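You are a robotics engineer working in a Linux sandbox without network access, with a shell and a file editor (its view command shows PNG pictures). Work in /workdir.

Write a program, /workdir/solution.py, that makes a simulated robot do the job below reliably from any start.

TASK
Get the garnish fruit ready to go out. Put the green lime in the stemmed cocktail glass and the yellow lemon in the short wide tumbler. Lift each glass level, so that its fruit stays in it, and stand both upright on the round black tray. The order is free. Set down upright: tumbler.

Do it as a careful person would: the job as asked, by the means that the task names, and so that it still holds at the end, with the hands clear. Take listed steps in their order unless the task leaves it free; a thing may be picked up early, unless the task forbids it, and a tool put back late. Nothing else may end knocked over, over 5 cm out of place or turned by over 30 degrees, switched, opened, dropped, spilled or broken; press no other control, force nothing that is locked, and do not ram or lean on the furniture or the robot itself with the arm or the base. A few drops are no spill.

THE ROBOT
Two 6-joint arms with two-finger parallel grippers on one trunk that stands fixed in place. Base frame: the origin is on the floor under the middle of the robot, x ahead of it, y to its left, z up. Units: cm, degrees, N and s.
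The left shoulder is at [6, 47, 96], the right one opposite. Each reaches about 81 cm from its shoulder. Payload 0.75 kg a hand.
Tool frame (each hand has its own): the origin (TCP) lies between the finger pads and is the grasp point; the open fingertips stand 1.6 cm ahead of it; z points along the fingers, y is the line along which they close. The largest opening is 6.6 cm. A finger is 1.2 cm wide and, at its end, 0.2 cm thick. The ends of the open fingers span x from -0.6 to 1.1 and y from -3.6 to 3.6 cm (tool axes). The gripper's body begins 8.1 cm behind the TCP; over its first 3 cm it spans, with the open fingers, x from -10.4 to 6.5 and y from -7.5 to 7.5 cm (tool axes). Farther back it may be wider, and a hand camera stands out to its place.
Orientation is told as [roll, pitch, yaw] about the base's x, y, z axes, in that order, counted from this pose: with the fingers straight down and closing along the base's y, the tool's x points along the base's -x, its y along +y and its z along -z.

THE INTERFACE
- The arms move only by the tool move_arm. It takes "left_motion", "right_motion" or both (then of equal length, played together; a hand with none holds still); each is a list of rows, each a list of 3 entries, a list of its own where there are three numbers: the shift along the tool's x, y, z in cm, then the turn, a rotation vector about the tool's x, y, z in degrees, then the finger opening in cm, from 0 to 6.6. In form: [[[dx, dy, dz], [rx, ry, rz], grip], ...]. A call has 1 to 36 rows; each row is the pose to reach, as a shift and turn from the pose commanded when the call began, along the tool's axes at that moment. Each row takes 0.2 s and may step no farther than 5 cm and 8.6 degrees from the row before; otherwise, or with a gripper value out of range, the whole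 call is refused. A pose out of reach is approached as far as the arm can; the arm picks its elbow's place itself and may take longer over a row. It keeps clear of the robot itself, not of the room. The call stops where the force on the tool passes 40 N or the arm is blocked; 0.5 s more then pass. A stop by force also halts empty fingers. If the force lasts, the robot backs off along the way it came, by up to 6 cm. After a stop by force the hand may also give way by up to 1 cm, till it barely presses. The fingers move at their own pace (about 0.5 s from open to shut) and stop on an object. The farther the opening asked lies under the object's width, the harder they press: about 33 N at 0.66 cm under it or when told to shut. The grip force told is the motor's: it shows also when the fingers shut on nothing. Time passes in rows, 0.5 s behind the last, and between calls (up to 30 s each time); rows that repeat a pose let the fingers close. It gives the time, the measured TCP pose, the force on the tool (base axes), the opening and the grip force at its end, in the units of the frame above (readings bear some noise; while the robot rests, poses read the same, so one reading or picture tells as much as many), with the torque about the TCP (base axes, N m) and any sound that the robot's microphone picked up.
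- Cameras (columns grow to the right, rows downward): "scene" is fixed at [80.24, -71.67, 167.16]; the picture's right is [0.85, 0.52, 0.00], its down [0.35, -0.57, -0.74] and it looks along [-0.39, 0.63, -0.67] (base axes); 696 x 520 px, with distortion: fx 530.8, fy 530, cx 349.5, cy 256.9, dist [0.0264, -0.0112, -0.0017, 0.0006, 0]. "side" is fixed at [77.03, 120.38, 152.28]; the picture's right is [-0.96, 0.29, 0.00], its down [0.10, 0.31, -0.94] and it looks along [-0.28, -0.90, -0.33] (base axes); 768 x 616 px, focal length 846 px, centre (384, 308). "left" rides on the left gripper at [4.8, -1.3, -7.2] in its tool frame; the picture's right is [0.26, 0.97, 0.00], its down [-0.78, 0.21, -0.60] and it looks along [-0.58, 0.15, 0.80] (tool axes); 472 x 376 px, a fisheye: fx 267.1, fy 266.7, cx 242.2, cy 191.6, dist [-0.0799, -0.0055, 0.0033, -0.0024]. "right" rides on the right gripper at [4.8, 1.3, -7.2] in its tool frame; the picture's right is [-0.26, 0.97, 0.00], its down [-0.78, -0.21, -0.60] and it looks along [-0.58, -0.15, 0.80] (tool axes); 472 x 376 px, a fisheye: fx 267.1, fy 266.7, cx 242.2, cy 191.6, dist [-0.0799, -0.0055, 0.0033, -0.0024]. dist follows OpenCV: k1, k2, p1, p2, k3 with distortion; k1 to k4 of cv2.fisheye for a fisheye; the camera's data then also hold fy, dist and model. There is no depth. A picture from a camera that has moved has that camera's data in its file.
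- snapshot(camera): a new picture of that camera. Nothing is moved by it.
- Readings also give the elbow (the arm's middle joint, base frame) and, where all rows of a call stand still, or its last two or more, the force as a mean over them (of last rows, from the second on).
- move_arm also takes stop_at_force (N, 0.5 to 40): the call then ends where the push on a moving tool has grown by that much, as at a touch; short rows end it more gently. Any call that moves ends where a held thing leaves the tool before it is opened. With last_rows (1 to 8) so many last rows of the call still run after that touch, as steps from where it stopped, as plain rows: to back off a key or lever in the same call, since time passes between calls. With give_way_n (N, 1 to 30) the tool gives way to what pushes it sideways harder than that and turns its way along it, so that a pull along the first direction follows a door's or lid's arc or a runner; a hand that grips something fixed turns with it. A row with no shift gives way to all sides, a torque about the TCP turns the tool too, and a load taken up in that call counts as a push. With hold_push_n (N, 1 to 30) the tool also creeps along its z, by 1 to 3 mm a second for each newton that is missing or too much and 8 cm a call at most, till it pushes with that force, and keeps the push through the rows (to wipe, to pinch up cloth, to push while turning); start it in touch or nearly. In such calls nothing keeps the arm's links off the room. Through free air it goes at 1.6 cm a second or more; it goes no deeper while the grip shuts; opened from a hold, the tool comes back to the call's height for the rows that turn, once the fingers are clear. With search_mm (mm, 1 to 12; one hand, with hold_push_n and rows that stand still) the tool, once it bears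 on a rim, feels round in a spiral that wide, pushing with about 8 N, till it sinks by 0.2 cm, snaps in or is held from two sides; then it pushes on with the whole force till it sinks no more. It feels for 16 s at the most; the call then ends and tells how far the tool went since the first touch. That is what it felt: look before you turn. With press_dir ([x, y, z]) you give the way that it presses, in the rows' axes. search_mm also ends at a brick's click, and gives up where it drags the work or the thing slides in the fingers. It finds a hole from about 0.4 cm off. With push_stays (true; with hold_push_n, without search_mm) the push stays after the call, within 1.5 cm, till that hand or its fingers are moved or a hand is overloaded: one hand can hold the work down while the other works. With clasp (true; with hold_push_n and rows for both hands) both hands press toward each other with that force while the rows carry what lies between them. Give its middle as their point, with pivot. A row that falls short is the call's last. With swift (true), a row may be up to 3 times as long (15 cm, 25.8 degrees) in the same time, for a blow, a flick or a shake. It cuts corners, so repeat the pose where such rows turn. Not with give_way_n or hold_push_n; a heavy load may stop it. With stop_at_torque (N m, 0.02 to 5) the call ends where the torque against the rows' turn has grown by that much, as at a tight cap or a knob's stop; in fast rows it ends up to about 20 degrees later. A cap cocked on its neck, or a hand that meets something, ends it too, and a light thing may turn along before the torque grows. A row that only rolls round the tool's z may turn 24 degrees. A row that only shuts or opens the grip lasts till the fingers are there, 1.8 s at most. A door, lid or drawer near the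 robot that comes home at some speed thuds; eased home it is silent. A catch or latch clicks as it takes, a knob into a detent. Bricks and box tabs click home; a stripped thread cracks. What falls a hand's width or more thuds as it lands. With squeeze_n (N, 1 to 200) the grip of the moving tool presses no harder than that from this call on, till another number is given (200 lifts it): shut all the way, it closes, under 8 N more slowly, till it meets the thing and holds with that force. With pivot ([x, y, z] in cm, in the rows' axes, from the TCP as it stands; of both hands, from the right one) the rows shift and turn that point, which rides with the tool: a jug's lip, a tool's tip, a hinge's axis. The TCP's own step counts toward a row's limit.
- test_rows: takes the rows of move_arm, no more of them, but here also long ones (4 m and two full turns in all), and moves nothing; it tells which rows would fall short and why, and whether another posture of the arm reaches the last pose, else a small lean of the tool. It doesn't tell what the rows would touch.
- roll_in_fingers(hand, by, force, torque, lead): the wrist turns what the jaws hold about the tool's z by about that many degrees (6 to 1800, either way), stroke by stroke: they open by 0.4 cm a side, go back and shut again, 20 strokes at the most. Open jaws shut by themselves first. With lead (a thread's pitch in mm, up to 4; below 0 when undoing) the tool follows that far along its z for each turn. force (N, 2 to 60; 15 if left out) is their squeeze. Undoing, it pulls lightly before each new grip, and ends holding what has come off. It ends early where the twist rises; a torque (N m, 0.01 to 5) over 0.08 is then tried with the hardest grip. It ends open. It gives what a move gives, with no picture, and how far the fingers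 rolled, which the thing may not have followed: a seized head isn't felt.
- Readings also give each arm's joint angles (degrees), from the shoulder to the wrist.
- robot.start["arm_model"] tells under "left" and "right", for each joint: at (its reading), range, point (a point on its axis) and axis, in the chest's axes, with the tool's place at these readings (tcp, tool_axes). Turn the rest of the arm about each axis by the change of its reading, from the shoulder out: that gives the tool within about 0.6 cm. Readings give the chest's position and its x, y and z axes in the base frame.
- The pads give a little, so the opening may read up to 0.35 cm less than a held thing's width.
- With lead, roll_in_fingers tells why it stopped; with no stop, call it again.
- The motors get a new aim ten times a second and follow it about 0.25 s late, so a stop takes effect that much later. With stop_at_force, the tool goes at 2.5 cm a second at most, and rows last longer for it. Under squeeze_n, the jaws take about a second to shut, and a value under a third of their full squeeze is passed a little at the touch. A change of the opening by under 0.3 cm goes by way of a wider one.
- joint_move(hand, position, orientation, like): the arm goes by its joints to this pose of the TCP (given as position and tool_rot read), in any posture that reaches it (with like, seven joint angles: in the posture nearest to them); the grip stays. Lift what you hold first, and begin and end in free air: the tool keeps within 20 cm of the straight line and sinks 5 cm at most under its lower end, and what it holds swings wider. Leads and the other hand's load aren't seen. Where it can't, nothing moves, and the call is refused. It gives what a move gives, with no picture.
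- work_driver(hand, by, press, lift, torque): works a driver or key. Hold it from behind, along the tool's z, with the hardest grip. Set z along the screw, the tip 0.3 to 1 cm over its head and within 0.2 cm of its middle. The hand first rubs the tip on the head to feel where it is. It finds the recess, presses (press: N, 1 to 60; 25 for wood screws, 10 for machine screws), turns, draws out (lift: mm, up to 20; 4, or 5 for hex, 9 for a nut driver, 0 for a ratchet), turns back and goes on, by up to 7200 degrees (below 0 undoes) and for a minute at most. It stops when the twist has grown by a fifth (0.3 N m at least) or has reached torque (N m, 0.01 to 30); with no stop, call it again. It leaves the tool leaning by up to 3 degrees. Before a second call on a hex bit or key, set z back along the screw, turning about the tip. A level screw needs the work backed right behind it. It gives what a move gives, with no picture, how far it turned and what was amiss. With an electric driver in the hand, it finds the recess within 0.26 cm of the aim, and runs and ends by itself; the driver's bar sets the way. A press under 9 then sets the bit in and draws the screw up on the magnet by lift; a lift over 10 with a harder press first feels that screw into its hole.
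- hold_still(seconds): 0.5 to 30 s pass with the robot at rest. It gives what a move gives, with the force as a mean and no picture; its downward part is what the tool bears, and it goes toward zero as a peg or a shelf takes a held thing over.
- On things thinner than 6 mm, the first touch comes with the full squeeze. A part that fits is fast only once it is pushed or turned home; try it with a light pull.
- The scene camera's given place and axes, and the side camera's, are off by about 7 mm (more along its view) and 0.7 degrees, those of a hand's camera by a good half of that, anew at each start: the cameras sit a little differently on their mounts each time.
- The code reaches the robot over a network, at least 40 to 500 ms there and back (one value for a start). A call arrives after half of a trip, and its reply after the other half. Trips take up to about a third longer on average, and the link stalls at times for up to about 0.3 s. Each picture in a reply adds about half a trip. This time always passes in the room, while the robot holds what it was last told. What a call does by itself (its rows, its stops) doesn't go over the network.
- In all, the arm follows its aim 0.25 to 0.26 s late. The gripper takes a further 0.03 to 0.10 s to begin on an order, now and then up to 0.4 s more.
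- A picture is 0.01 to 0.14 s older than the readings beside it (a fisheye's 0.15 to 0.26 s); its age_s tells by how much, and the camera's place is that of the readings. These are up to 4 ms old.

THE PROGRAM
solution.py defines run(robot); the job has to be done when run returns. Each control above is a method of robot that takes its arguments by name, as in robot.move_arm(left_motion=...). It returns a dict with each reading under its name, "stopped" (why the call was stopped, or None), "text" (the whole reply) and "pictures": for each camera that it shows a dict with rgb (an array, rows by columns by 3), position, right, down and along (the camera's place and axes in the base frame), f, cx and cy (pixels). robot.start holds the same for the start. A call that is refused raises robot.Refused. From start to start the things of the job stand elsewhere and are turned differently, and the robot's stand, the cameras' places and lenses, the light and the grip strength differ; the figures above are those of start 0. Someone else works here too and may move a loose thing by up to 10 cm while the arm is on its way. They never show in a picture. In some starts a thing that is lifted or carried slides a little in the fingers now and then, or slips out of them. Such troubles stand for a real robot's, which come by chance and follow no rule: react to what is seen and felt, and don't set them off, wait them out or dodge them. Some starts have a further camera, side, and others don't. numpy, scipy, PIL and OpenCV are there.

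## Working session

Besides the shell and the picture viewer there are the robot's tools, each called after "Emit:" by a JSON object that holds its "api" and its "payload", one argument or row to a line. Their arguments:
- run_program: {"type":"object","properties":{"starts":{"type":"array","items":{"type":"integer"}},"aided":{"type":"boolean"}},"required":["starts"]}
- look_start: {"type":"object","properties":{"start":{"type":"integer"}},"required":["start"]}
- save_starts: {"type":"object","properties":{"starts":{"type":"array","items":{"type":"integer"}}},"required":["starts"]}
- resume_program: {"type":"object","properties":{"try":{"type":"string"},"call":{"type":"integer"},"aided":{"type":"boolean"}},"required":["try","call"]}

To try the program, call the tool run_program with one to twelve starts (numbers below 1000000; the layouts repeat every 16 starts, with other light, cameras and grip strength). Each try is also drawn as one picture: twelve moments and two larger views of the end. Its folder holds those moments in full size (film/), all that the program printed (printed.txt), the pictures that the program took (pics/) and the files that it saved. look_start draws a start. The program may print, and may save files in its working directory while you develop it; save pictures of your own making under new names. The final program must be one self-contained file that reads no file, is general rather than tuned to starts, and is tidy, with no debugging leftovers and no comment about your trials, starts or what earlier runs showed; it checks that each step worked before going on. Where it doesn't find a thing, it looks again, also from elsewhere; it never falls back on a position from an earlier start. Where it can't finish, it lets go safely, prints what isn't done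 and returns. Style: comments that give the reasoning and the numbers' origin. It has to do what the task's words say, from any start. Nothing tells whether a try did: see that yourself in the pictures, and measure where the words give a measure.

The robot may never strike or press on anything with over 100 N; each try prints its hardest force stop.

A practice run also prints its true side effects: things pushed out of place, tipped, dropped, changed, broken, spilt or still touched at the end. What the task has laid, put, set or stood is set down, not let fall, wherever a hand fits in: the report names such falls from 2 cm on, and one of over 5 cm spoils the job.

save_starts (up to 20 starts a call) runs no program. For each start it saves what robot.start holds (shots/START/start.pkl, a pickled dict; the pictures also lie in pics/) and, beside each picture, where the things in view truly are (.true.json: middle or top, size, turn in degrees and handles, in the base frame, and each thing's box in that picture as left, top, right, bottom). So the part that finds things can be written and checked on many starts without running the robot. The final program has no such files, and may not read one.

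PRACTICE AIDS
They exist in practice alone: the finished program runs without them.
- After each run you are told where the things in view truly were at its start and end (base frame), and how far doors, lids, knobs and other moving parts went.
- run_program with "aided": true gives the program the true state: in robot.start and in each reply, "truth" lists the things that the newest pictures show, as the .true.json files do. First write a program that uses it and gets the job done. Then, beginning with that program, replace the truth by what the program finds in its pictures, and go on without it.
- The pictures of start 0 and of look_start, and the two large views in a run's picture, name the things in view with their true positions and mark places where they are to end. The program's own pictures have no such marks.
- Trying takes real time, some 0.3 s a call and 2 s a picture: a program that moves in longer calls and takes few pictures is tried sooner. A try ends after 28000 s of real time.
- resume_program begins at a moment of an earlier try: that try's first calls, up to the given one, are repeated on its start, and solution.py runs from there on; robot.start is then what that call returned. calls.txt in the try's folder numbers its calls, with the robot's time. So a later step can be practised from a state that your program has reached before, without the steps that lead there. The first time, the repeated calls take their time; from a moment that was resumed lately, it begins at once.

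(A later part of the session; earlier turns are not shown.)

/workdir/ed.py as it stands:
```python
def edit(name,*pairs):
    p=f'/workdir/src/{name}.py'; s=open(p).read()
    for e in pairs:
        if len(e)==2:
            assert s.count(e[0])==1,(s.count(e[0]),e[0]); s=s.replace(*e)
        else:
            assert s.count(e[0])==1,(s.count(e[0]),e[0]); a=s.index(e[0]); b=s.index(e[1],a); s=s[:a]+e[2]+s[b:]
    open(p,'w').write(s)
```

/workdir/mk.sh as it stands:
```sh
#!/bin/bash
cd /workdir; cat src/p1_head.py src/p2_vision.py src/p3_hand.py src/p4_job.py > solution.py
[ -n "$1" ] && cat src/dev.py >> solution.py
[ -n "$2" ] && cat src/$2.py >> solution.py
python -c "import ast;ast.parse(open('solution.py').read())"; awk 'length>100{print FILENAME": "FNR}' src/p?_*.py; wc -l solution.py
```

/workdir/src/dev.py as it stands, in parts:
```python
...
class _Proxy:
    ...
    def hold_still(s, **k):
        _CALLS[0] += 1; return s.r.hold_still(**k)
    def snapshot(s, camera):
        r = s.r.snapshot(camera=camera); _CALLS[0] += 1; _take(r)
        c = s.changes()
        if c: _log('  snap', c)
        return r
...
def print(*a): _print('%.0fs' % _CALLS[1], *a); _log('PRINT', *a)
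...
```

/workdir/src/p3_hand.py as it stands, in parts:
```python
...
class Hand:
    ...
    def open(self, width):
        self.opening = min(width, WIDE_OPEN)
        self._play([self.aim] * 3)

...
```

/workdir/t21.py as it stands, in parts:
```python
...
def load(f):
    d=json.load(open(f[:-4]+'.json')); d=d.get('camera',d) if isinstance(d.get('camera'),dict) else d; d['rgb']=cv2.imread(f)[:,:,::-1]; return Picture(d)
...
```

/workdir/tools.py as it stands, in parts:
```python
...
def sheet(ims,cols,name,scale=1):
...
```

```bash
cd /workdir && python - <<'E'
from ed import edit
edit('p4_job',("it is more than half inside when the fingers meet the rim.","it is half inside or more when the fingers meet the rim."))
E
./mk.sh; cp solution.py old/final_v2.py; python -m pyflakes solution.py 2>&1 | head
```

```text
1453 solution.py
python3.13: No module named pyflakes
```

Emit:
{"api": "run_program", "payload": {
  "starts": [2000,2001,2002,2003,2004,2005,2006,2007,2008,2009,2010,2011]
}}

```text
start 2000: the program ran to its end; ended at 415 s after 354 calls; force stops 0; side effects: cocktail glass tipped; cocktail glass was let fall 4 cm into its place; picture: runs/030_start2000/film.png
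truly, at the start (base frame, cm): lime middle [48.1, -21.9, 92.3], turned 10.0 degrees; cocktail glass middle [64.2, -32.6, 97.0], turned 32.0 degrees; lemon middle [53.8, 31.3, 92.8], turned -168.0 degrees; tumbler middle [66.7, 25.4, 94.6], turned 123.0 degrees; round tray middle [56.0, 0.0, 91.3], turned -90.0 degrees; plastic cup middle [50.0, 66.0, 94.4], turned -90.0 degrees; sponge middle [47.0, -66.0, 91.6]; plastic cup middle [46.0, 76.0, 94.4], turned 60.0 degrees; plastic cup middle [61.0, 66.0, 94.4], turned 10.0 degrees; plastic cup middle [57.0, 75.0, 94.4], turned -40.0 degrees
truly, at the end (base frame, cm): lime middle [66.1, -16.9, 92.2], turned -20.0 degrees; cocktail glass middle [67.2, -38.4, 94.4], turned 133.0 degrees; lemon middle [52.3, 7.3, 94.7], turned 158.0 degrees; tumbler middle [52.3, 7.3, 95.0], turned 119.0 degrees; round tray middle [56.0, 0.0, 91.3], turned -90.0 degrees; sponge middle [47.0, -66.0, 91.6]; plastic cup middle [50.0, 66.0, 94.4], turned -90.0 degrees; plastic cup middle [46.0, 76.0, 94.4], turned 60.0 degrees; plastic cup middle [61.0, 66.0, 94.4], turned 10.0 degrees; plastic cup middle [57.0, 75.0, 94.4], turned -40.0 degrees
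truly, parts that move: lane two send button slides from 0 (shut) to 2 (open) mm: -0 at the start, -0 to -0 on the way, -0 at the end; lane three send button slides from 0 (shut) to 2 (open) mm: -0 at the start, -0 to -0 on the way, -0 at the end; lane five send button slides from 0 (shut) to 2 (open) mm: -0 at the start, -0 to -0 on the way, -0 at the end; lane four send button slides from 0 (shut) to 2 (open) mm: -0 at the start, -0 to -0 on the way, -0 at the end; lane one send button slides from 0 (shut) to 2 (open) mm: -0 at the start, -0 to -0 on the way, -0 at the end; lane six send button slides from 0 (shut) to 2 (open) mm: -0 at the start, -0 to -0 on the way, -0 at the end
Setback: stopped in row 1 (right hand): the held thing left the tool; the commanded pose is now the measured one.
Setback: the cocktail glass is not to be seen.
Setback: the cocktail glass is not to be seen.
Setback: the cocktail glass is not to be seen.
Setback: the cocktail glass is not to be seen.
Setback: the cocktail glass is not to be seen.
Setback: the cocktail glass is not to be seen.
Setback: the cocktail glass is not to be seen.
Setback: the cocktail glass is not to be seen.
Setback: the cocktail glass is not to be seen.
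Setback: the cocktail glass is not to be seen.
Setback: the cocktail glass is not to be seen.
Setback: the cocktail glass is not to be seen.
Done: the tumbler stands on the tray with the lemon in it.
Not done: the cocktail glass does not stand on the tray with the lime in it.

start 2001: the program ran to its end; ended at 255 s after 214 calls; force stops 0; side effects: none; picture: runs/030_start2001/film.png
truly, at the start (base frame, cm): lime middle [46.0, -32.0, 92.3], turned -112.0 degrees; cocktail glass middle [56.9, -26.2, 97.0], turned -164.0 degrees; lemon middle [37.4, 28.9, 92.8], turned -125.0 degrees; tumbler middle [62.1, 28.0, 94.6], turned -86.0 degrees; round tray middle [48.2, 3.6, 91.2], turned -87.0 degrees; sponge middle [42.0, -61.0, 91.6]; plastic cup middle [45.0, 71.0, 94.4], turned -90.0 degrees; plastic cup middle [56.0, 71.0, 94.4], turned 10.0 degrees; plastic cup middle [41.0, 81.0, 94.4], turned 60.0 degrees
truly, at the end (base frame, cm): lime middle [44.9, -3.5, 102.2], turned 44.0 degrees; cocktail glass middle [43.8, -3.6, 97.4], turned -136.0 degrees; lemon middle [44.2, 11.0, 95.5], turned -147.0 degrees; tumbler middle [43.9, 10.6, 95.0], turned -108.0 degrees; round tray middle [48.2, 3.6, 91.2], turned -87.0 degrees; sponge middle [42.0, -61.0, 91.6]; plastic cup middle [45.0, 71.0, 94.4], turned -90.0 degrees; plastic cup middle [56.0, 71.0, 94.4], turned 10.0 degrees; plastic cup middle [41.0, 81.0, 94.4], turned 60.0 degrees
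truly, parts that move: lane two send button slides from 0 (shut) to 2 (open) mm: -0 at the start, -0 to -0 on the way, -0 at the end; lane three send button slides from 0 (shut) to 2 (open) mm: -0 at the start, -0 to -0 on the way, -0 at the end; lane five send button slides from 0 (shut) to 2 (open) mm: -0 at the start, -0 to -0 on the way, -0 at the end; lane four send button slides from 0 (shut) to 2 (open) mm: -0 at the start, -0 to -0 on the way, -0 at the end; lane one send button slides from 0 (shut) to 2 (open) mm: -0 at the start, -0 to -0 on the way, -0 at the end; lane six send button slides from 0 (shut) to 2 (open) mm: -0 at the start, -0 to -0 on the way, -0 at the end
Setback: the tumbler has slipped out.
Done: the tumbler stands on the tray with the lemon in it.
Done: the cocktail glass stands on the tray with the lime in it.

start 2002: the program ran to its end; ended at 253 s after 195 calls; force stops 0; side effects: none; picture: runs/030_start2002/film.png
truly, at the start (base frame, cm): lime middle [39.9, -25.8, 92.3], turned 13.0 degrees; cocktail glass middle [51.6, -33.9, 97.0], turned -154.0 degrees; lemon middle [43.9, 25.9, 92.8], turned -106.0 degrees; tumbler middle [59.0, 30.5, 94.6], turned -67.0 degrees; round tray middle [43.4, -1.8, 91.2], turned 92.0 degrees; plastic cup middle [45.0, 66.0, 94.4], turned -90.0 degrees; sponge middle [42.0, -66.0, 91.6]; plastic cup middle [41.0, 76.0, 94.4], turned 60.0 degrees; plastic cup middle [56.0, 66.0, 94.4], turned 10.0 degrees; plastic cup middle [52.0, 75.0, 94.4], turned -40.0 degrees
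truly, at the end (base frame, cm): lime middle [39.1, -9.5, 102.0], turned 54.0 degrees; cocktail glass middle [38.8, -9.4, 97.4], turned -120.0 degrees; lemon middle [40.0, 6.2, 95.7], turned -114.0 degrees; tumbler middle [39.8, 5.7, 95.0], turned -101.0 degrees; round tray middle [43.4, -1.8, 91.2], turned 92.0 degrees; plastic cup middle [45.0, 66.0, 94.4], turned -90.0 degrees; sponge middle [42.0, -66.0, 91.6]; plastic cup middle [41.0, 76.0, 94.4], turned 60.0 degrees; plastic cup middle [56.0, 66.0, 94.4], turned 10.0 degrees; plastic cup middle [52.0, 75.0, 94.4], turned -40.0 degrees
truly, parts that move: lane two send button slides from 0 (shut) to 2 (open) mm: -0 at the start, -0 to -0 on the way, -0 at the end; lane three send button slides from 0 (shut) to 2 (open) mm: -0 at the start, -0 to -0 on the way, -0 at the end; lane five send button slides from 0 (shut) to 2 (open) mm: -0 at the start, -0 to -0 on the way, -0 at the end; lane four send button slides from 0 (shut) to 2 (open) mm: -0 at the start, -0 to -0 on the way, -0 at the end; lane one send button slides from 0 (shut) to 2 (open) mm: -0 at the start, -0 to -0 on the way, -0 at the end; lane six send button slides from 0 (shut) to 2 (open) mm: -0 at the start, -0 to -0 on the way, -0 at the end
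Done: the tumbler stands on the tray with the lemon in it.
Done: the cocktail glass stands on the tray with the lime in it.

start 2003: the program ran to its end; ended at 221 s after 180 calls; force stops 0; side effects: none; picture: runs/030_start2003/film.png
truly, at the start (base frame, cm): lime middle [39.7, -29.2, 92.3], turned 128.0 degrees; cocktail glass middle [53.1, -27.0, 97.0], turned 173.0 degrees; lemon middle [43.6, 37.2, 92.8], turned -100.0 degrees; tumbler middle [49.5, 26.4, 94.6], turned 162.0 degrees; round tray middle [46.0, 0.0, 91.3], turned -90.0 degrees; plastic cup middle [40.0, 66.0, 94.4], turned -90.0 degrees; sponge middle [37.0, -66.0, 91.6]; plastic cup middle [51.0, 66.0, 94.4], turned 10.0 degrees; plastic cup middle [36.0, 76.0, 94.4], turned 60.0 degrees; plastic cup middle [47.0, 75.0, 94.4], turned -40.0 degrees; lane two send button middle [62.1, 35.2, 90.2], slid to -0.0 (shut 0.0, open 0.2); lane five send button middle [62.9, -34.4, 90.2], slid to -0.0 (shut 0.0, open 0.2); lane one send button middle [65.0, 58.7, 90.2], slid to -0.0 (shut 0.0, open 0.2)
truly, at the end (base frame, cm): lime middle [42.9, -7.8, 102.2], turned -136.0 degrees; cocktail glass middle [42.4, -8.2, 97.4], turned -163.0 degrees; lemon middle [42.4, 7.1, 95.8], turned 114.0 degrees; tumbler middle [42.4, 7.5, 95.0], turned 146.0 degrees; round tray middle [46.0, 0.0, 91.3], turned -90.0 degrees; sponge middle [37.0, -66.0, 91.6]; lane two send button middle [62.1, 35.2, 90.2], slid to -0.0 (shut 0.0, open 0.2); lane five send button middle [62.9, -34.4, 90.2], slid to -0.0 (shut 0.0, open 0.2)
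truly, parts that move: lane two send button slides from 0 (shut) to 2 (open) mm: -0 at the start, -0 to -0 on the way, -0 at the end; lane five send button slides from 0 (shut) to 2 (open) mm: -0 at the start, -0 to -0 on the way, -0 at the end; lane one send button slides from 0 (shut) to 2 (open) mm: -0 at the start, -0 to -0 on the way, -0 at the end; lane three send button slides from 0 (shut) to 2 (open) mm: -0 at the start, -0 to -0 on the way, -0 at the end; lane four send button slides from 0 (shut) to 2 (open) mm: -0 at the start, -0 to -0 on the way, -0 at the end; lane six send button slides from 0 (shut) to 2 (open) mm: -0 at the start, -0 to -0 on the way, -0 at the end
Done: the tumbler stands on the tray with the lemon in it.
Done: the cocktail glass stands on the tray with the lime in it.

start 2004: the program ran to its end; ended at 254 s after 183 calls; force stops 0; side effects: none; picture: runs/030_start2004/film.png
truly, at the start (base frame, cm): lime middle [38.5, -38.3, 92.3], turned 28.0 degrees; cocktail glass middle [53.7, -37.8, 97.0], turned -18.0 degrees; lemon middle [40.3, 26.5, 92.8], turned -53.0 degrees; tumbler middle [52.6, 17.2, 94.6], turned -44.0 degrees; round tray middle [46.0, -10.0, 91.3], turned -90.0 degrees; plastic cup middle [40.0, 56.0, 94.4], turned -90.0 degrees; plastic cup middle [36.0, 66.0, 94.4], turned 60.0 degrees; plastic cup middle [51.0, 56.0, 94.4], turned 10.0 degrees; plastic cup middle [47.0, 65.0, 94.4], turned -40.0 degrees; sponge middle [37.0, -76.0, 91.6]; tall glass middle [40.0, 79.0, 97.5], turned -90.0 degrees; lane five send button middle [62.9, -44.4, 90.2], slid to -0.0 (shut 0.0, open 0.2); jigger middle [60.0, 68.0, 94.4], turned -90.0 degrees; lid middle [58.0, 80.0, 112.9],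 turned -70.0 degrees; lane one send button middle [65.0, 48.7, 90.2], slid to -0.0 (shut 0.0, open 0.2)
truly, at the end (base frame, cm): lime middle [42.6, -19.2, 102.0], turned 54.0 degrees; cocktail glass middle [42.7, -19.2, 97.4], turned 18.0 degrees; lemon middle [42.9, -2.8, 95.7], turned 15.0 degrees; tumbler middle [43.7, -2.5, 95.0], turned -51.0 degrees; round tray middle [46.0, -10.0, 91.3], turned -90.0 degrees; plastic cup middle [40.0, 56.0, 94.4], turned -90.0 degrees; plastic cup middle [36.0, 66.0, 94.4], turned 60.0 degrees; plastic cup middle [51.0, 56.0, 94.4], turned 10.0 degrees; plastic cup middle [47.0, 65.0, 94.4], turned -40.0 degrees; sponge middle [37.0, -76.0, 91.6]; tall glass middle [40.0, 79.0, 97.5], turned -90.0 degrees; lane five send button middle [62.9, -44.4, 90.2], slid to -0.0 (shut 0.0, open 0.2); jigger middle [60.0, 68.0, 94.4], turned -90.0 degrees; lid middle [58.0, 80.0, 112.9], turned -70.0 degrees; lane one send button middle [65.0, 48.7, 90.2], slid to -0.0 (shut 0.0, open 0.2)
truly, parts that move: lane five send button slides from 0 (shut) to 2 (open) mm: -0 at the start, -0 to -0 on the way, -0 at the end; lane one send button slides from 0 (shut) to 2 (open) mm: -0 at the start, -0 to -0 on the way, -0 at the end; lane two send button slides from 0 (shut) to 2 (open) mm: -0 at the start, -0 to -0 on the way, -0 at the end; lane three send button slides from 0 (shut) to 2 (open) mm: -0 at the start, -0 to -0 on the way, -0 at the end; lane four send button slides from 0 (shut) to 2 (open) mm: -0 at the start, -0 to -0 on the way, -0 at the end; lane six send button slides from 0 (shut) to 2 (open) mm: -0 at the start, -0 to -0 on the way, -0 at the end
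Done: the tumbler stands on the tray with the lemon in it.
Done: the cocktail glass stands on the tray with the lime in it.

start 2005: the program ran to its end; ended at 273 s after 206 calls; force stops 0; side effects: none; picture: runs/030_start2005/film.png
truly, at the start (base frame, cm): lime middle [46.5, -37.4, 92.3], turned 6.0 degrees; cocktail glass middle [58.0, -34.9, 97.0], turned -58.0 degrees; lemon middle [52.5, 33.9, 92.8], turned 69.0 degrees; tumbler middle [66.2, 35.1, 94.7], turned 10.0 degrees; round tray middle [51.3, 1.0, 91.2], turned -26.0 degrees; plastic cup middle [50.0, 66.0, 94.4], turned -90.0 degrees; sponge middle [47.0, -66.0, 91.6]; plastic cup middle [46.0, 76.0, 94.4], turned 60.0 degrees; plastic cup middle [61.0, 66.0, 94.4], turned 10.0 degrees; plastic cup middle [57.0, 75.0, 94.4], turned -40.0 degrees
truly, at the end (base frame, cm): lime middle [50.1, -6.4, 102.0], turned 5.0 degrees; cocktail glass middle [49.9, -5.7, 97.4], turned -39.0 degrees; lemon middle [48.2, 7.2, 95.5], turned -161.0 degrees; tumbler middle [47.9, 7.2, 95.0], turned -3.0 degrees; round tray middle [51.3, 1.0, 91.2], turned -26.0 degrees; sponge middle [47.0, -66.0, 91.6]; plastic cup middle [50.0, 66.0, 94.4], turned -90.0 degrees; plastic cup middle [46.0, 76.0, 94.4], turned 60.0 degrees; plastic cup middle [61.0, 66.0, 94.4], turned 10.0 degrees; plastic cup middle [57.0, 75.0, 94.4], turned -40.0 degrees
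truly, parts that move: lane two send button slides from 0 (shut) to 2 (open) mm: -0 at the start, -0 to 0.1 on the way, -0 at the end; lane three send button slides from 0 (shut) to 2 (open) mm: -0 at the start, -0 to -0 on the way, -0 at the end; lane four send button slides from 0 (shut) to 2 (open) mm: -0 at the start, -0 to -0 on the way, -0 at the end; lane five send button slides from 0 (shut) to 2 (open) mm: -0 at the start, -0 to -0 on the way, -0 at the end; lane one send button slides from 0 (shut) to 2 (open) mm: -0 at the start, -0 to -0 on the way, -0 at the end; shaker lid turns from 0 (shut) to 100 (open) degrees: 100 at the start, 100 to 100 on the way, 100 at the end; lane six send button slides from 0 (shut) to 2 (open) mm: -0 at the start, -0 to -0 on the way, -0 at the end
Done: the tumbler stands on the tray with the lemon in it.
Done: the cocktail glass stands on the tray with the lime in it.

start 2006: the program ran to its end; ended at 258 s after 187 calls; force stops 0; side effects: none; picture: runs/030_start2006/film.png
truly, at the start (base frame, cm): lime middle [34.5, -31.6, 92.3], turned 120.0 degrees; cocktail glass middle [46.6, -31.4, 97.0], turned -57.0 degrees; lemon middle [35.7, 33.5, 92.8], turned -144.0 degrees; tumbler middle [41.2, 19.5, 94.6], turned 61.0 degrees; round tray middle [41.0, -5.0, 91.3], turned -90.0 degrees; plastic cup middle [35.0, 61.0, 94.4], turned -90.0 degrees; plastic cup middle [46.0, 61.0, 94.4], turned 10.0 degrees; plastic cup middle [31.0, 71.0, 94.4], turned 60.0 degrees; plastic cup middle [42.0, 70.0, 94.4], turned -40.0 degrees; sponge middle [32.0, -71.0, 91.6]; lane five send button middle [57.9, -39.4, 90.2], slid to -0.0 (shut 0.0, open 0.2); lane one send button middle [60.0,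 53.7, 90.2], slid to -0.0 (shut 0.0, open 0.2); lane two send button middle [57.1, 30.2, 90.2], slid to -0.0 (shut 0.0, open 0.2); tall glass middle [35.0, 84.0, 97.5], turned -90.0 degrees; jigger middle [55.0, 73.0, 94.4], turned -90.0 degrees; lane six send button middle [61.3, -62.7, 90.2], slid to -0.0 (shut 0.0, open 0.2)
truly, at the end (base frame, cm): lime middle [37.3, -12.8, 102.0], turned -130.0 degrees; cocktail glass middle [37.4, -12.7, 97.4], turned -27.0 degrees; lemon middle [38.0, 2.3, 94.7], turned 103.0 degrees; tumbler middle [38.0, 2.3, 95.0], turned 46.0 degrees; round tray middle [41.0, -5.0, 91.3], turned -90.0 degrees; plastic cup middle [35.0, 61.0, 94.4], turned -90.0 degrees; plastic cup middle [46.0, 61.0, 94.4], turned 10.0 degrees; plastic cup middle [31.0, 71.0, 94.4], turned 60.0 degrees; sponge middle [32.0, -71.0, 91.6]; plastic cup middle [42.0, 70.0, 94.4], turned -40.0 degrees; lane five send button middle [57.9, -39.4, 90.2], slid to -0.0 (shut 0.0, open 0.2); lane two send button middle [57.1, 30.2, 90.2], slid to -0.0 (shut 0.0, open 0.2); tall glass middle [35.0, 84.0, 97.5], turned -90.0 degrees; lane six send button middle [61.3, -62.7, 90.2], slid to -0.0 (shut 0.0, open 0.2)
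truly, parts that move: lane five send button slides from 0 (shut) to 2 (open) mm: -0 at the start, -0 to -0 on the way, -0 at the end; lane one send button slides from 0 (shut) to 2 (open) mm: -0 at the start, -0 to -0 on the way, -0 at the end; lane two send button slides from 0 (shut) to 2 (open) mm: -0 at the start, -0 to -0 on the way, -0 at the end; lane six send button slides from 0 (shut) to 2 (open) mm: -0 at the start, -0 to -0 on the way, -0 at the end; lane three send button slides from 0 (shut) to 2 (open) mm: -0 at the start, -0 to -0 on the way, -0 at the end; lane four send button slides from 0 (shut) to 2 (open) mm: -0 at the start, -0 to -0 on the way, -0 at the end
Done: the tumbler stands on the tray with the lemon in it.
Done: the cocktail glass stands on the tray with the lime in it.

start 2007: the program ran to its end; ended at 228 s after 190 calls; force stops 0; side effects: none; picture: runs/030_start2007/film.png
truly, at the start (base frame, cm): lime middle [37.3, -31.1, 92.3], turned 150.0 degrees; cocktail glass middle [54.3, -28.0, 97.0], turned 112.0 degrees; lemon middle [37.3, 36.3, 92.8], turned 27.0 degrees; tumbler middle [57.9, 37.3, 94.6], turned 24.0 degrees; round tray middle [51.0, 5.0, 91.3], turned -90.0 degrees; sponge middle [42.0, -61.0, 91.6]; plastic cup middle [45.0, 71.0, 94.4], turned -90.0 degrees; plastic cup middle [56.0, 71.0, 94.4], turned 10.0 degrees; plastic cup middle [41.0, 81.0, 94.4], turned 60.0 degrees
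truly, at the end (base frame, cm): lime middle [49.2, -2.5, 102.2], turned -137.0 degrees; cocktail glass middle [48.7, -2.1, 97.4], turned 136.0 degrees; lemon middle [46.2, 12.4, 95.7], turned 8.0 degrees; tumbler middle [47.0, 12.5, 95.0], turned -5.0 degrees; round tray middle [51.0, 5.0, 91.3], turned -90.0 degrees; sponge middle [42.0, -61.0, 91.6]; plastic cup middle [45.0, 71.0, 94.4], turned -90.0 degrees
truly, parts that move: lane two send button slides from 0 (shut) to 2 (open) mm: -0 at the start, -0 to -0 on the way, -0 at the end; lane three send button slides from 0 (shut) to 2 (open) mm: -0 at the start, -0 to -0 on the way, -0 at the end; lane five send button slides from 0 (shut) to 2 (open) mm: -0 at the start, -0 to -0 on the way, -0 at the end; lane four send button slides from 0 (shut) to 2 (open) mm: -0 at the start, -0 to -0 on the way, -0 at the end; lane one send button slides from 0 (shut) to 2 (open) mm: -0 at the start, -0 to -0 on the way, -0 at the end; lane six send button slides from 0 (shut) to 2 (open) mm: -0 at the start, -0 to -0 on the way, -0 at the end
Done: the tumbler stands on the tray with the lemon in it.
Done: the cocktail glass stands on the tray with the lime in it.

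start 2008: the program ran to its end; ended at 245 s after 199 calls; force stops 0; side effects: none; picture: runs/030_start2008/film.png
truly, at the start (base frame, cm): lime middle [39.3, -26.4, 92.3], turned 177.0 degrees; cocktail glass middle [50.1, -29.3, 97.0], turned 74.0 degrees; lemon middle [29.5, 38.3, 92.8], turned 13.0 degrees; tumbler middle [48.9, 32.5, 94.6], turned 141.0 degrees; round tray middle [37.3, 1.3, 91.2], turned -84.0 degrees; sponge middle [32.0, -61.0, 91.6]; plastic cup middle [35.0, 71.0, 94.4], turned -90.0 degrees; plastic cup middle [46.0, 71.0, 94.4], turned 10.0 degrees; lane two send button middle [57.1, 40.2, 90.2], slid to -0.0 (shut 0.0, open 0.2); plastic cup middle [31.0, 81.0, 94.4], turned 60.0 degrees; lane six send button middle [61.3, -52.7, 90.2], slid to -0.0 (shut 0.0, open 0.2); plastic cup middle [42.0, 80.0, 94.4], turned -40.0 degrees; lane five send button middle [57.9, -29.4, 90.2], slid to -0.0 (shut 0.0, open 0.2); lane one send button middle [60.0, 63.7, 90.2], slid to -0.0 (shut 0.0, open 0.2); coaster middle [35.0, -82.0, 91.5], turned -76.0 degrees; coaster middle [35.0, -82.0, 90.9], turned -83.0 degrees
truly, at the end (base frame, cm): lime middle [34.3, -6.3, 102.1], turned 71.0 degrees; cocktail glass middle [34.0, -6.7, 97.4], turned 109.0 degrees; lemon middle [33.8, 8.6, 95.8], turned 152.0 degrees; tumbler middle [33.5, 9.0, 95.0], turned 102.0 degrees; round tray middle [37.3, 1.3, 91.2], turned -84.0 degrees; sponge middle [32.0, -61.0, 91.6]; plastic cup middle [35.0, 71.0, 94.4], turned -90.0 degrees; plastic cup middle [46.0, 71.0, 94.4], turned 10.0 degrees; lane two send button middle [57.1, 40.2, 90.2], slid to -0.0 (shut 0.0, open 0.2); plastic cup middle [31.0, 81.0, 94.4], turned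 60.0 degrees; lane six send button middle [61.3, -52.7, 90.2], slid to -0.0 (shut 0.0, open 0.2); plastic cup middle [42.0, 80.0, 94.4], turned -40.0 degrees; lane five send button middle [57.9, -29.4, 90.2], slid to -0.0 (shut 0.0, open 0.2); coaster middle [35.0, -82.0, 91.5], turned -76.0 degrees; lane one send button middle [60.0, 63.7, 90.2], slid to -0.0 (shut 0.0, open 0.2); coaster middle [35.0, -82.0, 90.9], turned -83.0 degrees
truly, parts that move: lane two send button slides from 0 (shut) to 2 (open) mm: -0 at the start, -0 to -0 on the way, -0 at the end; lane six send button slides from 0 (shut) to 2 (open) mm: -0 at the start, -0 to -0 on the way, -0 at the end; lane five send button slides from 0 (shut) to 2 (open) mm: -0 at the start, -0 to -0 on the way, -0 at the end; lane one send button slides from 0 (shut) to 2 (open) mm: -0 at the start, -0 to -0 on the way, -0 at the end; lane three send button slides from 0 (shut) to 2 (open) mm: -0 at the start, -0 to -0 on the way, -0 at the end; lane four send button slides from 0 (shut) to 2 (open) mm: -0 at the start, -0 to -0 on the way, -0 at the end
Done: the tumbler stands on the tray with the lemon in it.
Done: the cocktail glass stands on the tray with the lime in it.

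start 2009: the program ran to its end; ended at 207 s after 186 calls; force stops 0; side effects: none; picture: runs/030_start2009/film.png
truly, at the start (base frame, cm): lime middle [32.5, -37.8, 92.3], turned -108.0 degrees; cocktail glass middle [45.5, -34.0, 97.0], turned 162.0 degrees; lemon middle [44.8, 25.9, 92.8], turned 82.0 degrees; tumbler middle [56.7, 27.1, 94.6], turned -89.0 degrees; round tray middle [46.0, 0.0, 91.3], turned -90.0 degrees; plastic cup middle [40.0, 66.0, 94.4], turned -90.0 degrees; sponge middle [37.0, -66.0, 91.6]; plastic cup middle [51.0, 66.0, 94.4], turned 10.0 degrees; plastic cup middle [36.0, 76.0, 94.4], turned 60.0 degrees; lane two send button middle [62.1, 35.2, 90.2], slid to -0.0 (shut 0.0, open 0.2); lane five send button middle [62.9, -34.4, 90.2], slid to -0.0 (shut 0.0, open 0.2); lane one send button middle [65.0, 58.7, 90.2], slid to -0.0 (shut 0.0, open 0.2)
truly, at the end (base frame, cm): lime middle [42.1, -8.7, 102.1], turned -138.0 degrees; cocktail glass middle [41.8, -8.8, 97.4], turned -170.0 degrees; lemon middle [41.8, 6.3, 94.7], turned 101.0 degrees; tumbler middle [41.9, 6.3, 95.0], turned -115.0 degrees; round tray middle [46.0, 0.0, 91.3], turned -90.0 degrees; plastic cup middle [40.0, 66.0, 94.4], turned -90.0 degrees; sponge middle [37.0, -66.0, 91.6]; lane two send button middle [62.1, 35.2, 90.2], slid to -0.0 (shut 0.0, open 0.2); lane five send button middle [62.9, -34.4, 90.2], slid to -0.0 (shut 0.0, open 0.2)
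truly, parts that move: lane two send button slides from 0 (shut) to 2 (open) mm: -0 at the start, -0 to -0 on the way, -0 at the end; lane five send button slides from 0 (shut) to 2 (open) mm: -0 at the start, -0 to -0 on the way, -0 at the end; lane one send button slides from 0 (shut) to 2 (open) mm: -0 at the start, -0 to -0 on the way, -0 at the end; lane three send button slides from 0 (shut) to 2 (open) mm: -0 at the start, -0 to -0 on the way, -0 at the end; lane four send button slides from 0 (shut) to 2 (open) mm: -0 at the start, -0 to -0 on the way, -0 at the end; lane six send button slides from 0 (shut) to 2 (open) mm: -0 at the start, -0 to -0 on the way, -0 at the end
Done: the tumbler stands on the tray with the lemon in it.
Done: the cocktail glass stands on the tray with the lime in it.

start 2010: the program ran to its end; ended at 269 s after 185 calls; force stops 0; side effects: none; picture: runs/030_start2010/film.png
truly, at the start (base frame, cm): lime middle [45.0, -27.3, 92.3], turned 132.0 degrees; cocktail glass middle [60.8, -35.6, 97.0], turned 58.0 degrees; lemon middle [44.9, 24.4, 92.8], turned 109.0 degrees; tumbler middle [61.5, 26.7, 94.6], turned -158.0 degrees; round tray middle [56.0, 0.0, 91.3], turned -90.0 degrees; sponge middle [47.0, -66.0, 91.6]; plastic cup middle [50.0, 66.0, 94.4], turned -90.0 degrees; plastic cup middle [46.0, 76.0, 94.4], turned 60.0 degrees; plastic cup middle [61.0, 66.0, 94.4], turned 10.0 degrees; plastic cup middle [57.0, 75.0, 94.4], turned -40.0 degrees
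truly, at the end (base frame, cm): lime middle [53.4, -8.0, 102.1], turned -155.0 degrees; cocktail glass middle [52.9, -8.2, 97.4], turned 88.0 degrees; lemon middle [51.5, 6.8, 94.7], turned 139.0 degrees; tumbler middle [51.5, 6.8, 95.0], turned -179.0 degrees; round tray middle [56.0, 0.0, 91.3], turned -90.0 degrees; sponge middle [47.0, -66.0, 91.6]; plastic cup middle [50.0, 66.0, 94.4], turned -90.0 degrees; plastic cup middle [46.0, 76.0, 94.4], turned 60.0 degrees; plastic cup middle [61.0, 66.0, 94.4], turned 10.0 degrees; plastic cup middle [57.0, 75.0, 94.4], turned -40.0 degrees
truly, parts that move: lane two send button slides from 0 (shut) to 2 (open) mm: -0 at the start, -0 to -0 on the way, -0 at the end; lane three send button slides from 0 (shut) to 2 (open) mm: -0 at the start, -0 to -0 on the way, -0 at the end; lane five send button slides from 0 (shut) to 2 (open) mm: -0 at the start, -0 to -0 on the way, -0 at the end; lane four send button slides from 0 (shut) to 2 (open) mm: -0 at the start, -0 to -0 on the way, -0 at the end; lane one send button slides from 0 (shut) to 2 (open) mm: -0 at the start, -0 to -0 on the way, -0 at the end; lane six send button slides from 0 (shut) to 2 (open) mm: -0 at the start, -0 to -0 on the way, -0 at the end
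Done: the tumbler stands on the tray with the lemon in it.
Done: the cocktail glass stands on the tray with the lime in it.

start 2011: the program ran to its end; ended at 292 s after 185 calls; force stops 0; side effects: none; picture: runs/030_start2011/film.png
truly, at the start (base frame, cm): lime middle [30.4, -27.4, 92.3], turned -24.0 degrees; cocktail glass middle [47.8, -36.1, 97.0], turned 17.0 degrees; lemon middle [32.8, 33.7, 92.8], turned -37.0 degrees; tumbler middle [48.0, 33.3, 94.6], turned 160.0 degrees; round tray middle [46.0, 0.0, 91.3], turned -90.0 degrees; plastic cup middle [40.0, 66.0, 94.4], turned -90.0 degrees; sponge middle [37.0, -66.0, 91.6]; plastic cup middle [51.0, 66.0, 94.4], turned 10.0 degrees; plastic cup middle [36.0, 76.0, 94.4], turned 60.0 degrees; plastic cup middle [47.0, 75.0, 94.4], turned -40.0 degrees; lane two send button middle [62.1, 35.2, 90.2], slid to -0.0 (shut 0.0, open 0.2); lane five send button middle [62.9, -34.4, 90.2], slid to -0.0 (shut 0.0, open 0.2); lane one send button middle [65.0, 58.7, 90.2], slid to -0.0 (shut 0.0, open 0.2)
truly, at the end (base frame, cm): lime middle [43.3, -8.3, 102.1], turned 49.0 degrees; cocktail glass middle [43.0, -8.2, 97.4], turned 48.0 degrees; lemon middle [43.1, 6.9, 95.8], turned 94.0 degrees; tumbler middle [42.7, 7.2, 95.0], turned 130.0 degrees; round tray middle [46.0, 0.0, 91.3], turned -90.0 degrees; sponge middle [37.0, -66.0, 91.6]; lane two send button middle [62.1, 35.2, 90.2], slid to -0.0 (shut 0.0, open 0.2); lane five send button middle [62.9, -34.4, 90.2], slid to -0.0 (shut 0.0, open 0.2)
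truly, parts that move: lane two send button slides from 0 (shut) to 2 (open) mm: -0 at the start, -0 to -0 on the way, -0 at the end; lane five send button slides from 0 (shut) to 2 (open) mm: -0 at the start, -0 to -0 on the way, -0 at the end; lane one send button slides from 0 (shut) to 2 (open) mm: -0 at the start, -0 to -0 on the way, -0 at the end; lane three send button slides from 0 (shut) to 2 (open) mm: -0 at the start, -0 to -0 on the way, -0 at the end; lane four send button slides from 0 (shut) to 2 (open) mm: -0 at the start, -0 to -0 on the way, -0 at the end; lane six send button slides from 0 (shut) to 2 (open) mm: -0 at the start, -0 to -0 on the way, -0 at the end
Done: the tumbler stands on the tray with the lemon in it.
Done: the cocktail glass stands on the tray with the lime in it.
```

View /workdir/runs/030_start2000/film.png

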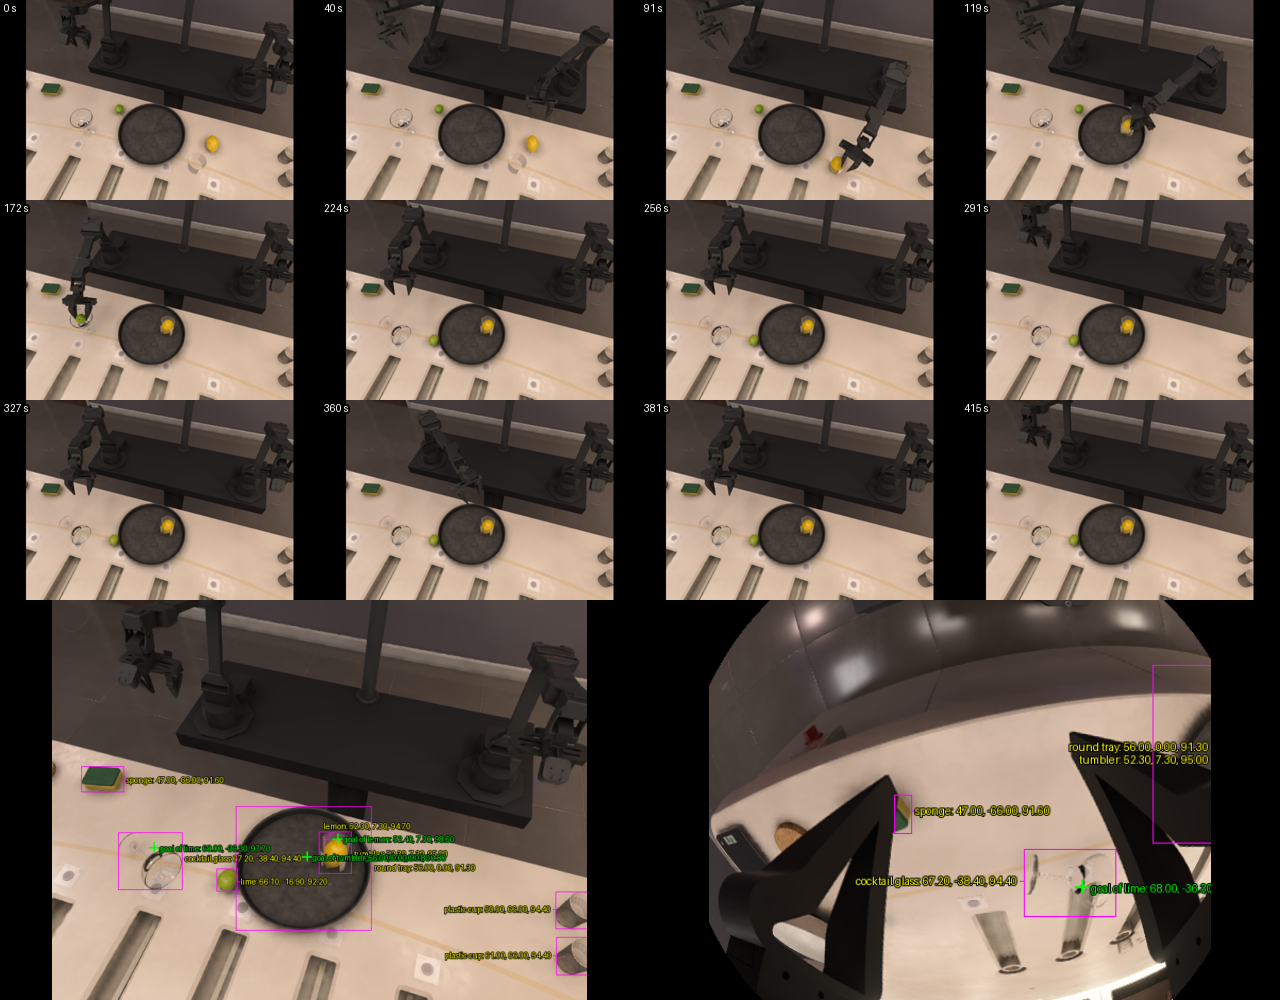

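```bash
cd /workdir; ls runs/030_start2000 runs/030_start2000/pics | head -30; sed -n 130,165p runs/030_start2000/calls.txt | cut -c1-220
```

```text
runs/030_start2000:
calls.txt
film
film.png
pics
printed.txt
solution.py

runs/030_start2000/pics:
000_left.json
000_left.png
000_right.json
000_right.png
000_scene.json
000_scene.png
000_side.json
000_side.png
001_scene.json
001_scene.png
003_left.json
003_left.png
006_left.json
006_left.png
008_left.json
008_left.png
011_right.json
011_right.png
013_right.json
013_right.png
016_right.json
130 169.6 s move_arm
131 171.7 s move_arm
132 172.7 s move_arm
133 173.8 s move_arm
134 174.9 s move_arm
135 176.3 s move_arm
136 179.2 s move_arm
137 179.3 s snapshot
138 181.2 s move_arm
139 181.3 s snapshot
140 184.0 s move_arm
141 184.2 s snapshot
142 186.6 s move_arm
143 188.3 s move_arm
144 188.4 s snapshot
145 190.1 s move_arm
146 192.1 s move_arm
147 193.5 s move_arm
148 195.4 s move_arm
149 195.6 s snapshot
150 197.7 s move_arm
151 197.9 s snapshot
152 199.3 s move_arm
153 199.4 s snapshot
154 199.7 s snapshot
155 200.7 s move_arm
156 201.9 s move_arm
157 204.8 s move_arm
158 205.0 s snapshot
159 207.6 s move_arm
160 207.8 s snapshot
161 208.1 s snapshot
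162 209.8 s move_arm
163 210.0 s snapshot
164 211.8 s move_arm
165 212.0 s snapshot
```

```bash
cd /workdir && python - <<'E'
from tools import *
import json
ims=[]
for n in (144,149,151,153):
    f=f'runs/030_start2000/pics/{n}_right'
    ims.append(cv2.imread(f+'.png')[...,::-1].copy()); print(n,json.load(open(f+'.json'))['position'])
sheet(ims,4,'v/a.png',.8)
E
cat src/x1.py src/x3.py mkx.sh
```

```text
def run(robot):
    h = setup(robot, OFF); h.aim = Pose(h.reading.point - [.7, 0, -1.7], h.reading.axes)
    f0 = foot(h); out = []
    def state(): return np.array([h.robot.T['cocktail glass']['centre'][2] - h.height, h.robot.T['cocktail glass']['tilt'], h.width * 10])
    for i in range(24):
        lean, depth, z, tilt = 9, 2.6, 4, 25
        f = foot(h); yaw = h.bearing(f); side = -1
        axes = turn(-lean * side * direction(yaw)) @ tool_axes(yaw, tilt)
        wall = f + 4.9 * direction(yaw + 90 * side) + (14 - depth / 2) * UP
        g = Pose(wall + axes @ [-.4, 0, depth / 2 / np.cos(np.radians(tilt)) - 1.6], axes)
        h.opening = 2.0
        h.move(backed(g, 4), within=.4); h.move(backed(g, 1.8), GENTLE, within=.3); h.open(1.0); h.move(g, GENTLE, sag=h.sag); z0 = h.height - g.point[2]; h.grip(200); a = state()
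        try:
            lift(h, z); b = state()
            d = f0 + [-4, 5 * (-1) ** i, 0] - f
            h._drive(shifted(h.aim, d), STEADY); c = state()
            h.move(shifted(g, d + 1.5 * UP), GENTLE); h.lower_to_touch(g.point[2] - 1)
            print(i, '%.1f' % z0, a, *([b, c] if (np.abs(c - a) > [.3, 4, 1]).any() else [c[1]]))
        except Setback as e:
            print(i, a, str(e)[:60]); show(h, ' ')
        h.open(2.0); h.move(shifted(h.pose, 6 * UP), GENTLE)
        if h.robot.T['cocktail glass']['tilt'] > 5: return
import pickle
def run(robot):
    rng = np.random.default_rng(0); D = []
    class P:
        start = robot.start; Refused = robot.Refused
        def move_arm(s, **k): s.last = robot.move_arm(**k); return s.last
    p = P()
    for side in ('left', 'right'):
        h = Hand(p, side); point = h.pose.point; tilt = 20; sw = 0
        for i in range(45):
            for _ in range(1000):
                q = point + rng.normal(size=3) * rng.choice([1, 3, 6]) * rng.choice([[1, 1, 0], [0, 0, 1], [1, 1, 1]])
                if i == 0: q = np.array([45, 30 * h.outward, 116.])
                t = tilt + rng.normal() * rng.choice([0, 6]); s = sw + rng.normal() * rng.choice([0, 8])
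                pose = Pose(q, tool_axes(h.bearing(q) + s, t))
                if 112 < q[2] < 124 and 35 < q[0] < 70 and 15 < q[1] * h.outward < 45 and h.strain(pose) < .7 and 5 < t < 50 and abs(s) < 35: break
            point, tilt, sw = q, t, s
            speed = rng.choice([4., 8.])
            try: h.move(pose, speed)
            except Setback as e: print(e)
            D.append((side, speed, tuple(h.aim), tuple(h.reading), p.last[side + '_joint angles'], h.shoulder))
            if i % 5 == 4:
                h._play([h.aim] * 3); D.append((side, 0, tuple(h.aim), tuple(h.reading), p.last[side + '_joint angles'], h.shoulder))
        h.travel(h.home)
    pickle.dump(D, open('fr.pkl', 'wb'))
#!/bin/bash
cd /workdir; cat src/p1_head.py src/p2_vision.py src/p3_hand.py src/x0.py > solution.py
echo "OFF = $(grep CAL runs/008_start0/log.txt | sed 's/.*array(//; s/).*//')" >> solution.py; cat src/$1.py >> solution.py; grep ^OFF solution.py[ WARN:0@0.197] global loadsave.cpp:275 findDecoder imread_('runs/030_start2000/pics/144_right.png'): can't open/read file: check file path/integrity
Traceback (most recent call last):
  File "<stdin>", line 6, in <module>
TypeError: 'NoneType' object is not subscriptable
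```

View /workdir/v/a.png

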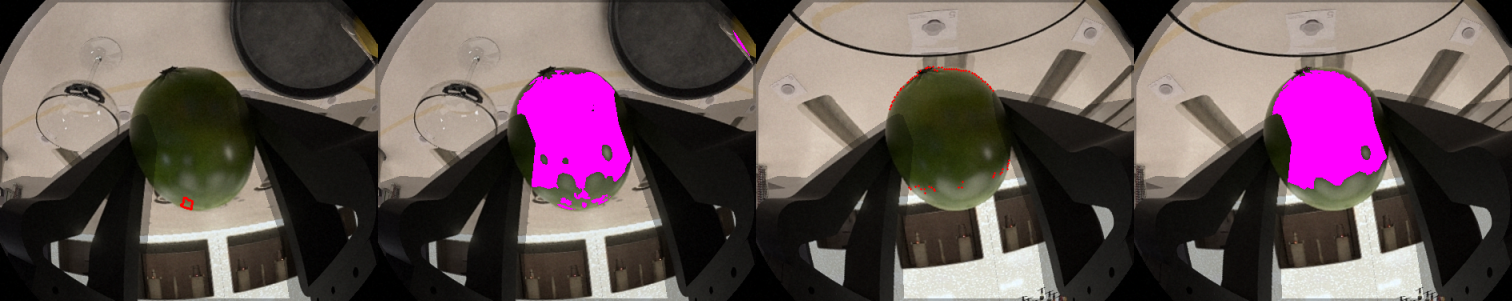

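```bash
cd /workdir && python - <<'E'
from tools import *
import json,glob
fs=sorted(glob.glob('runs/030_start2000/pics/*_right.json'))
for f in fs[8:24]: print(f[-14:],json.load(open(f))['position'])
E
```

```text
143_right.json [44.86, -21.45, 114.49]
146_right.json [55.42, -33.13, 109.94]
158_right.json [47.59, -34.65, 115.68]
160_right.json [47.67, -29.76, 116.85]
163_right.json [54.88, -35.22, 110.76]
169_right.json [55.36, -34.6, 107.21]
171_right.json [55.5, -34.64, 110.92]
173_right.json [55.53, -34.59, 112.13]
180_right.json [47.27, -34.84, 116.08]
183_right.json [52.16, -32.04, 113.17]
185_right.json [49.62, -37.73, 116.24]
187_right.json [45.52, -30.3, 116.17]
189_right.json [43.38, -41.85, 117.42]
191_right.json [43.21, -36.33, 117.43]
194_right.json [54.98, -36.51, 113.23]
197_right.json [47.34, -34.91, 116.15]
```

```bash
cd /workdir && python - <<'E'
from tools import *
ims=[cv2.imread(f'runs/030_start2000/pics/{n}_right.png')[...,::-1].copy() for n in (163,169,171,173)]
sheet(ims,4,'v/a.png',.9)
E
```

```text
(no output)
```

View /workdir/v/a.png

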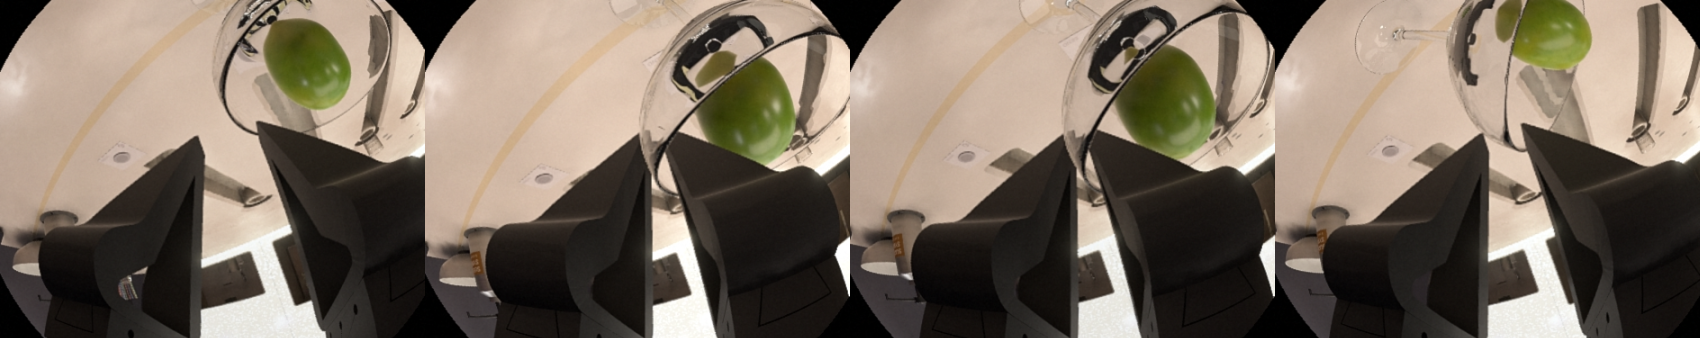

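```bash
cd /workdir && cat > solution.py <<'E'
def run(robot):
    s=robot.start
    print({k:s[k] for k in ('time_s','right_position','right_width','right_finger_force')})
    for i in range(14):
        r=robot.snapshot(camera='right')
        print([(t['centre'],t['tilt']) for t in r['truth'] if t['name']=='cocktail glass'], r.get('time_s'))
    s=robot.hold_still(seconds=.5)
    print({k:s[k] for k in ('time_s','right_position','right_width','right_finger_force')})
E
```

```text
(no output)
```

Emit:
{"api": "resume_program", "payload": {
  "try": "030_start2000",
  "call": 150,
  "aided": true
}}

```text
start 2000: the program ran to its end; ended at 202 s after 15 calls; force stops 0; side effects: cocktail glass is still touched; picture: runs/031_start2000/film.png
truly, at the start (base frame, cm): lime middle [48.1, -21.9, 92.3], turned 10.0 degrees; cocktail glass middle [64.2, -32.6, 97.0], turned 32.0 degrees; lemon middle [53.8, 31.3, 92.8], turned -168.0 degrees; tumbler middle [66.7, 25.4, 94.6], turned 123.0 degrees; round tray middle [56.0, 0.0, 91.3], turned -90.0 degrees; plastic cup middle [50.0, 66.0, 94.4], turned -90.0 degrees; sponge middle [47.0, -66.0, 91.6]; plastic cup middle [46.0, 76.0, 94.4], turned 60.0 degrees; plastic cup middle [61.0, 66.0, 94.4], turned 10.0 degrees; plastic cup middle [57.0, 75.0, 94.4], turned -40.0 degrees
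truly, at the end (base frame, cm): lime middle [65.2, -33.3, 105.1], turned 10.0 degrees; cocktail glass middle [64.1, -33.3, 100.2], turned 35.0 degrees; lemon middle [52.3, 7.3, 94.7], turned 158.0 degrees; tumbler middle [52.3, 7.3, 95.0], turned 119.0 degrees; round tray middle [56.0, 0.0, 91.3], turned -90.0 degrees; lane five send button middle [72.9, -34.4, 90.2], slid to -0.0 (shut 0.0, open 0.2); lane six send button middle [76.3, -57.7, 90.2], slid to -0.0 (shut 0.0, open 0.2); lane four send button middle [71.1, -11.1, 90.2], slid to -0.0 (shut 0.0, open 0.2); plastic cup middle [50.0, 66.0, 94.4], turned -90.0 degrees; sponge middle [47.0, -66.0, 91.6]; plastic cup middle [46.0, 76.0, 94.4], turned 60.0 degrees; plastic cup middle [61.0, 66.0, 94.4], turned 10.0 degrees; plastic cup middle [57.0, 75.0, 94.4], turned -40.0 degrees
truly, parts that move: lane two send button slides from 0 (shut) to 2 (open) mm: -0 at the start, -0 to -0 on the way, -0 at the end; lane three send button slides from 0 (shut) to 2 (open) mm: -0 at the start, -0 to -0 on the way, -0 at the end; lane five send button slides from 0 (shut) to 2 (open) mm: -0 at the start, -0 to -0 on the way, -0 at the end; lane four send button slides from 0 (shut) to 2 (open) mm: -0 at the start, -0 to -0 on the way, -0 at the end; lane one send button slides from 0 (shut) to 2 (open) mm: -0 at the start, -0 to -0 on the way, -0 at the end; lane six send button slides from 0 (shut) to 2 (open) mm: -0 at the start, -0 to -0 on the way, -0 at the end
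{'time_s': 197.7, 'right_position': [63.03, -37.42, 107.2], 'right_width': 0.53, 'right_finger_force': 22.8}
[([64.1, -33.4, 100.2], 6)] None
[([64.1, -33.4, 100.2], 6)] None
[([64.1, -33.4, 100.2], 6)] None
[([64.1, -33.4, 100.2], 6)] None
[([64.1, -33.4, 100.2], 6)] None
[([64.1, -33.4, 100.2], 6)] None
[([64.1, -33.4, 100.2], 6)] None
[([64.1, -33.4, 100.2], 6)] None
[([64.1, -33.4, 100.2], 6)] None
[([64.1, -33.4, 100.2], 6)] None
[([64.1, -33.3, 100.2], 6)] None
[([64.1, -33.3, 100.2], 6)] None
[([64.1, -33.3, 100.2], 6)] None
[([64.1, -33.3, 100.2], 6)] None
{'time_s': 202.2, 'right_position': [63.11, -37.38, 107.23], 'right_width': 0.53, 'right_finger_force': 22.8}
```

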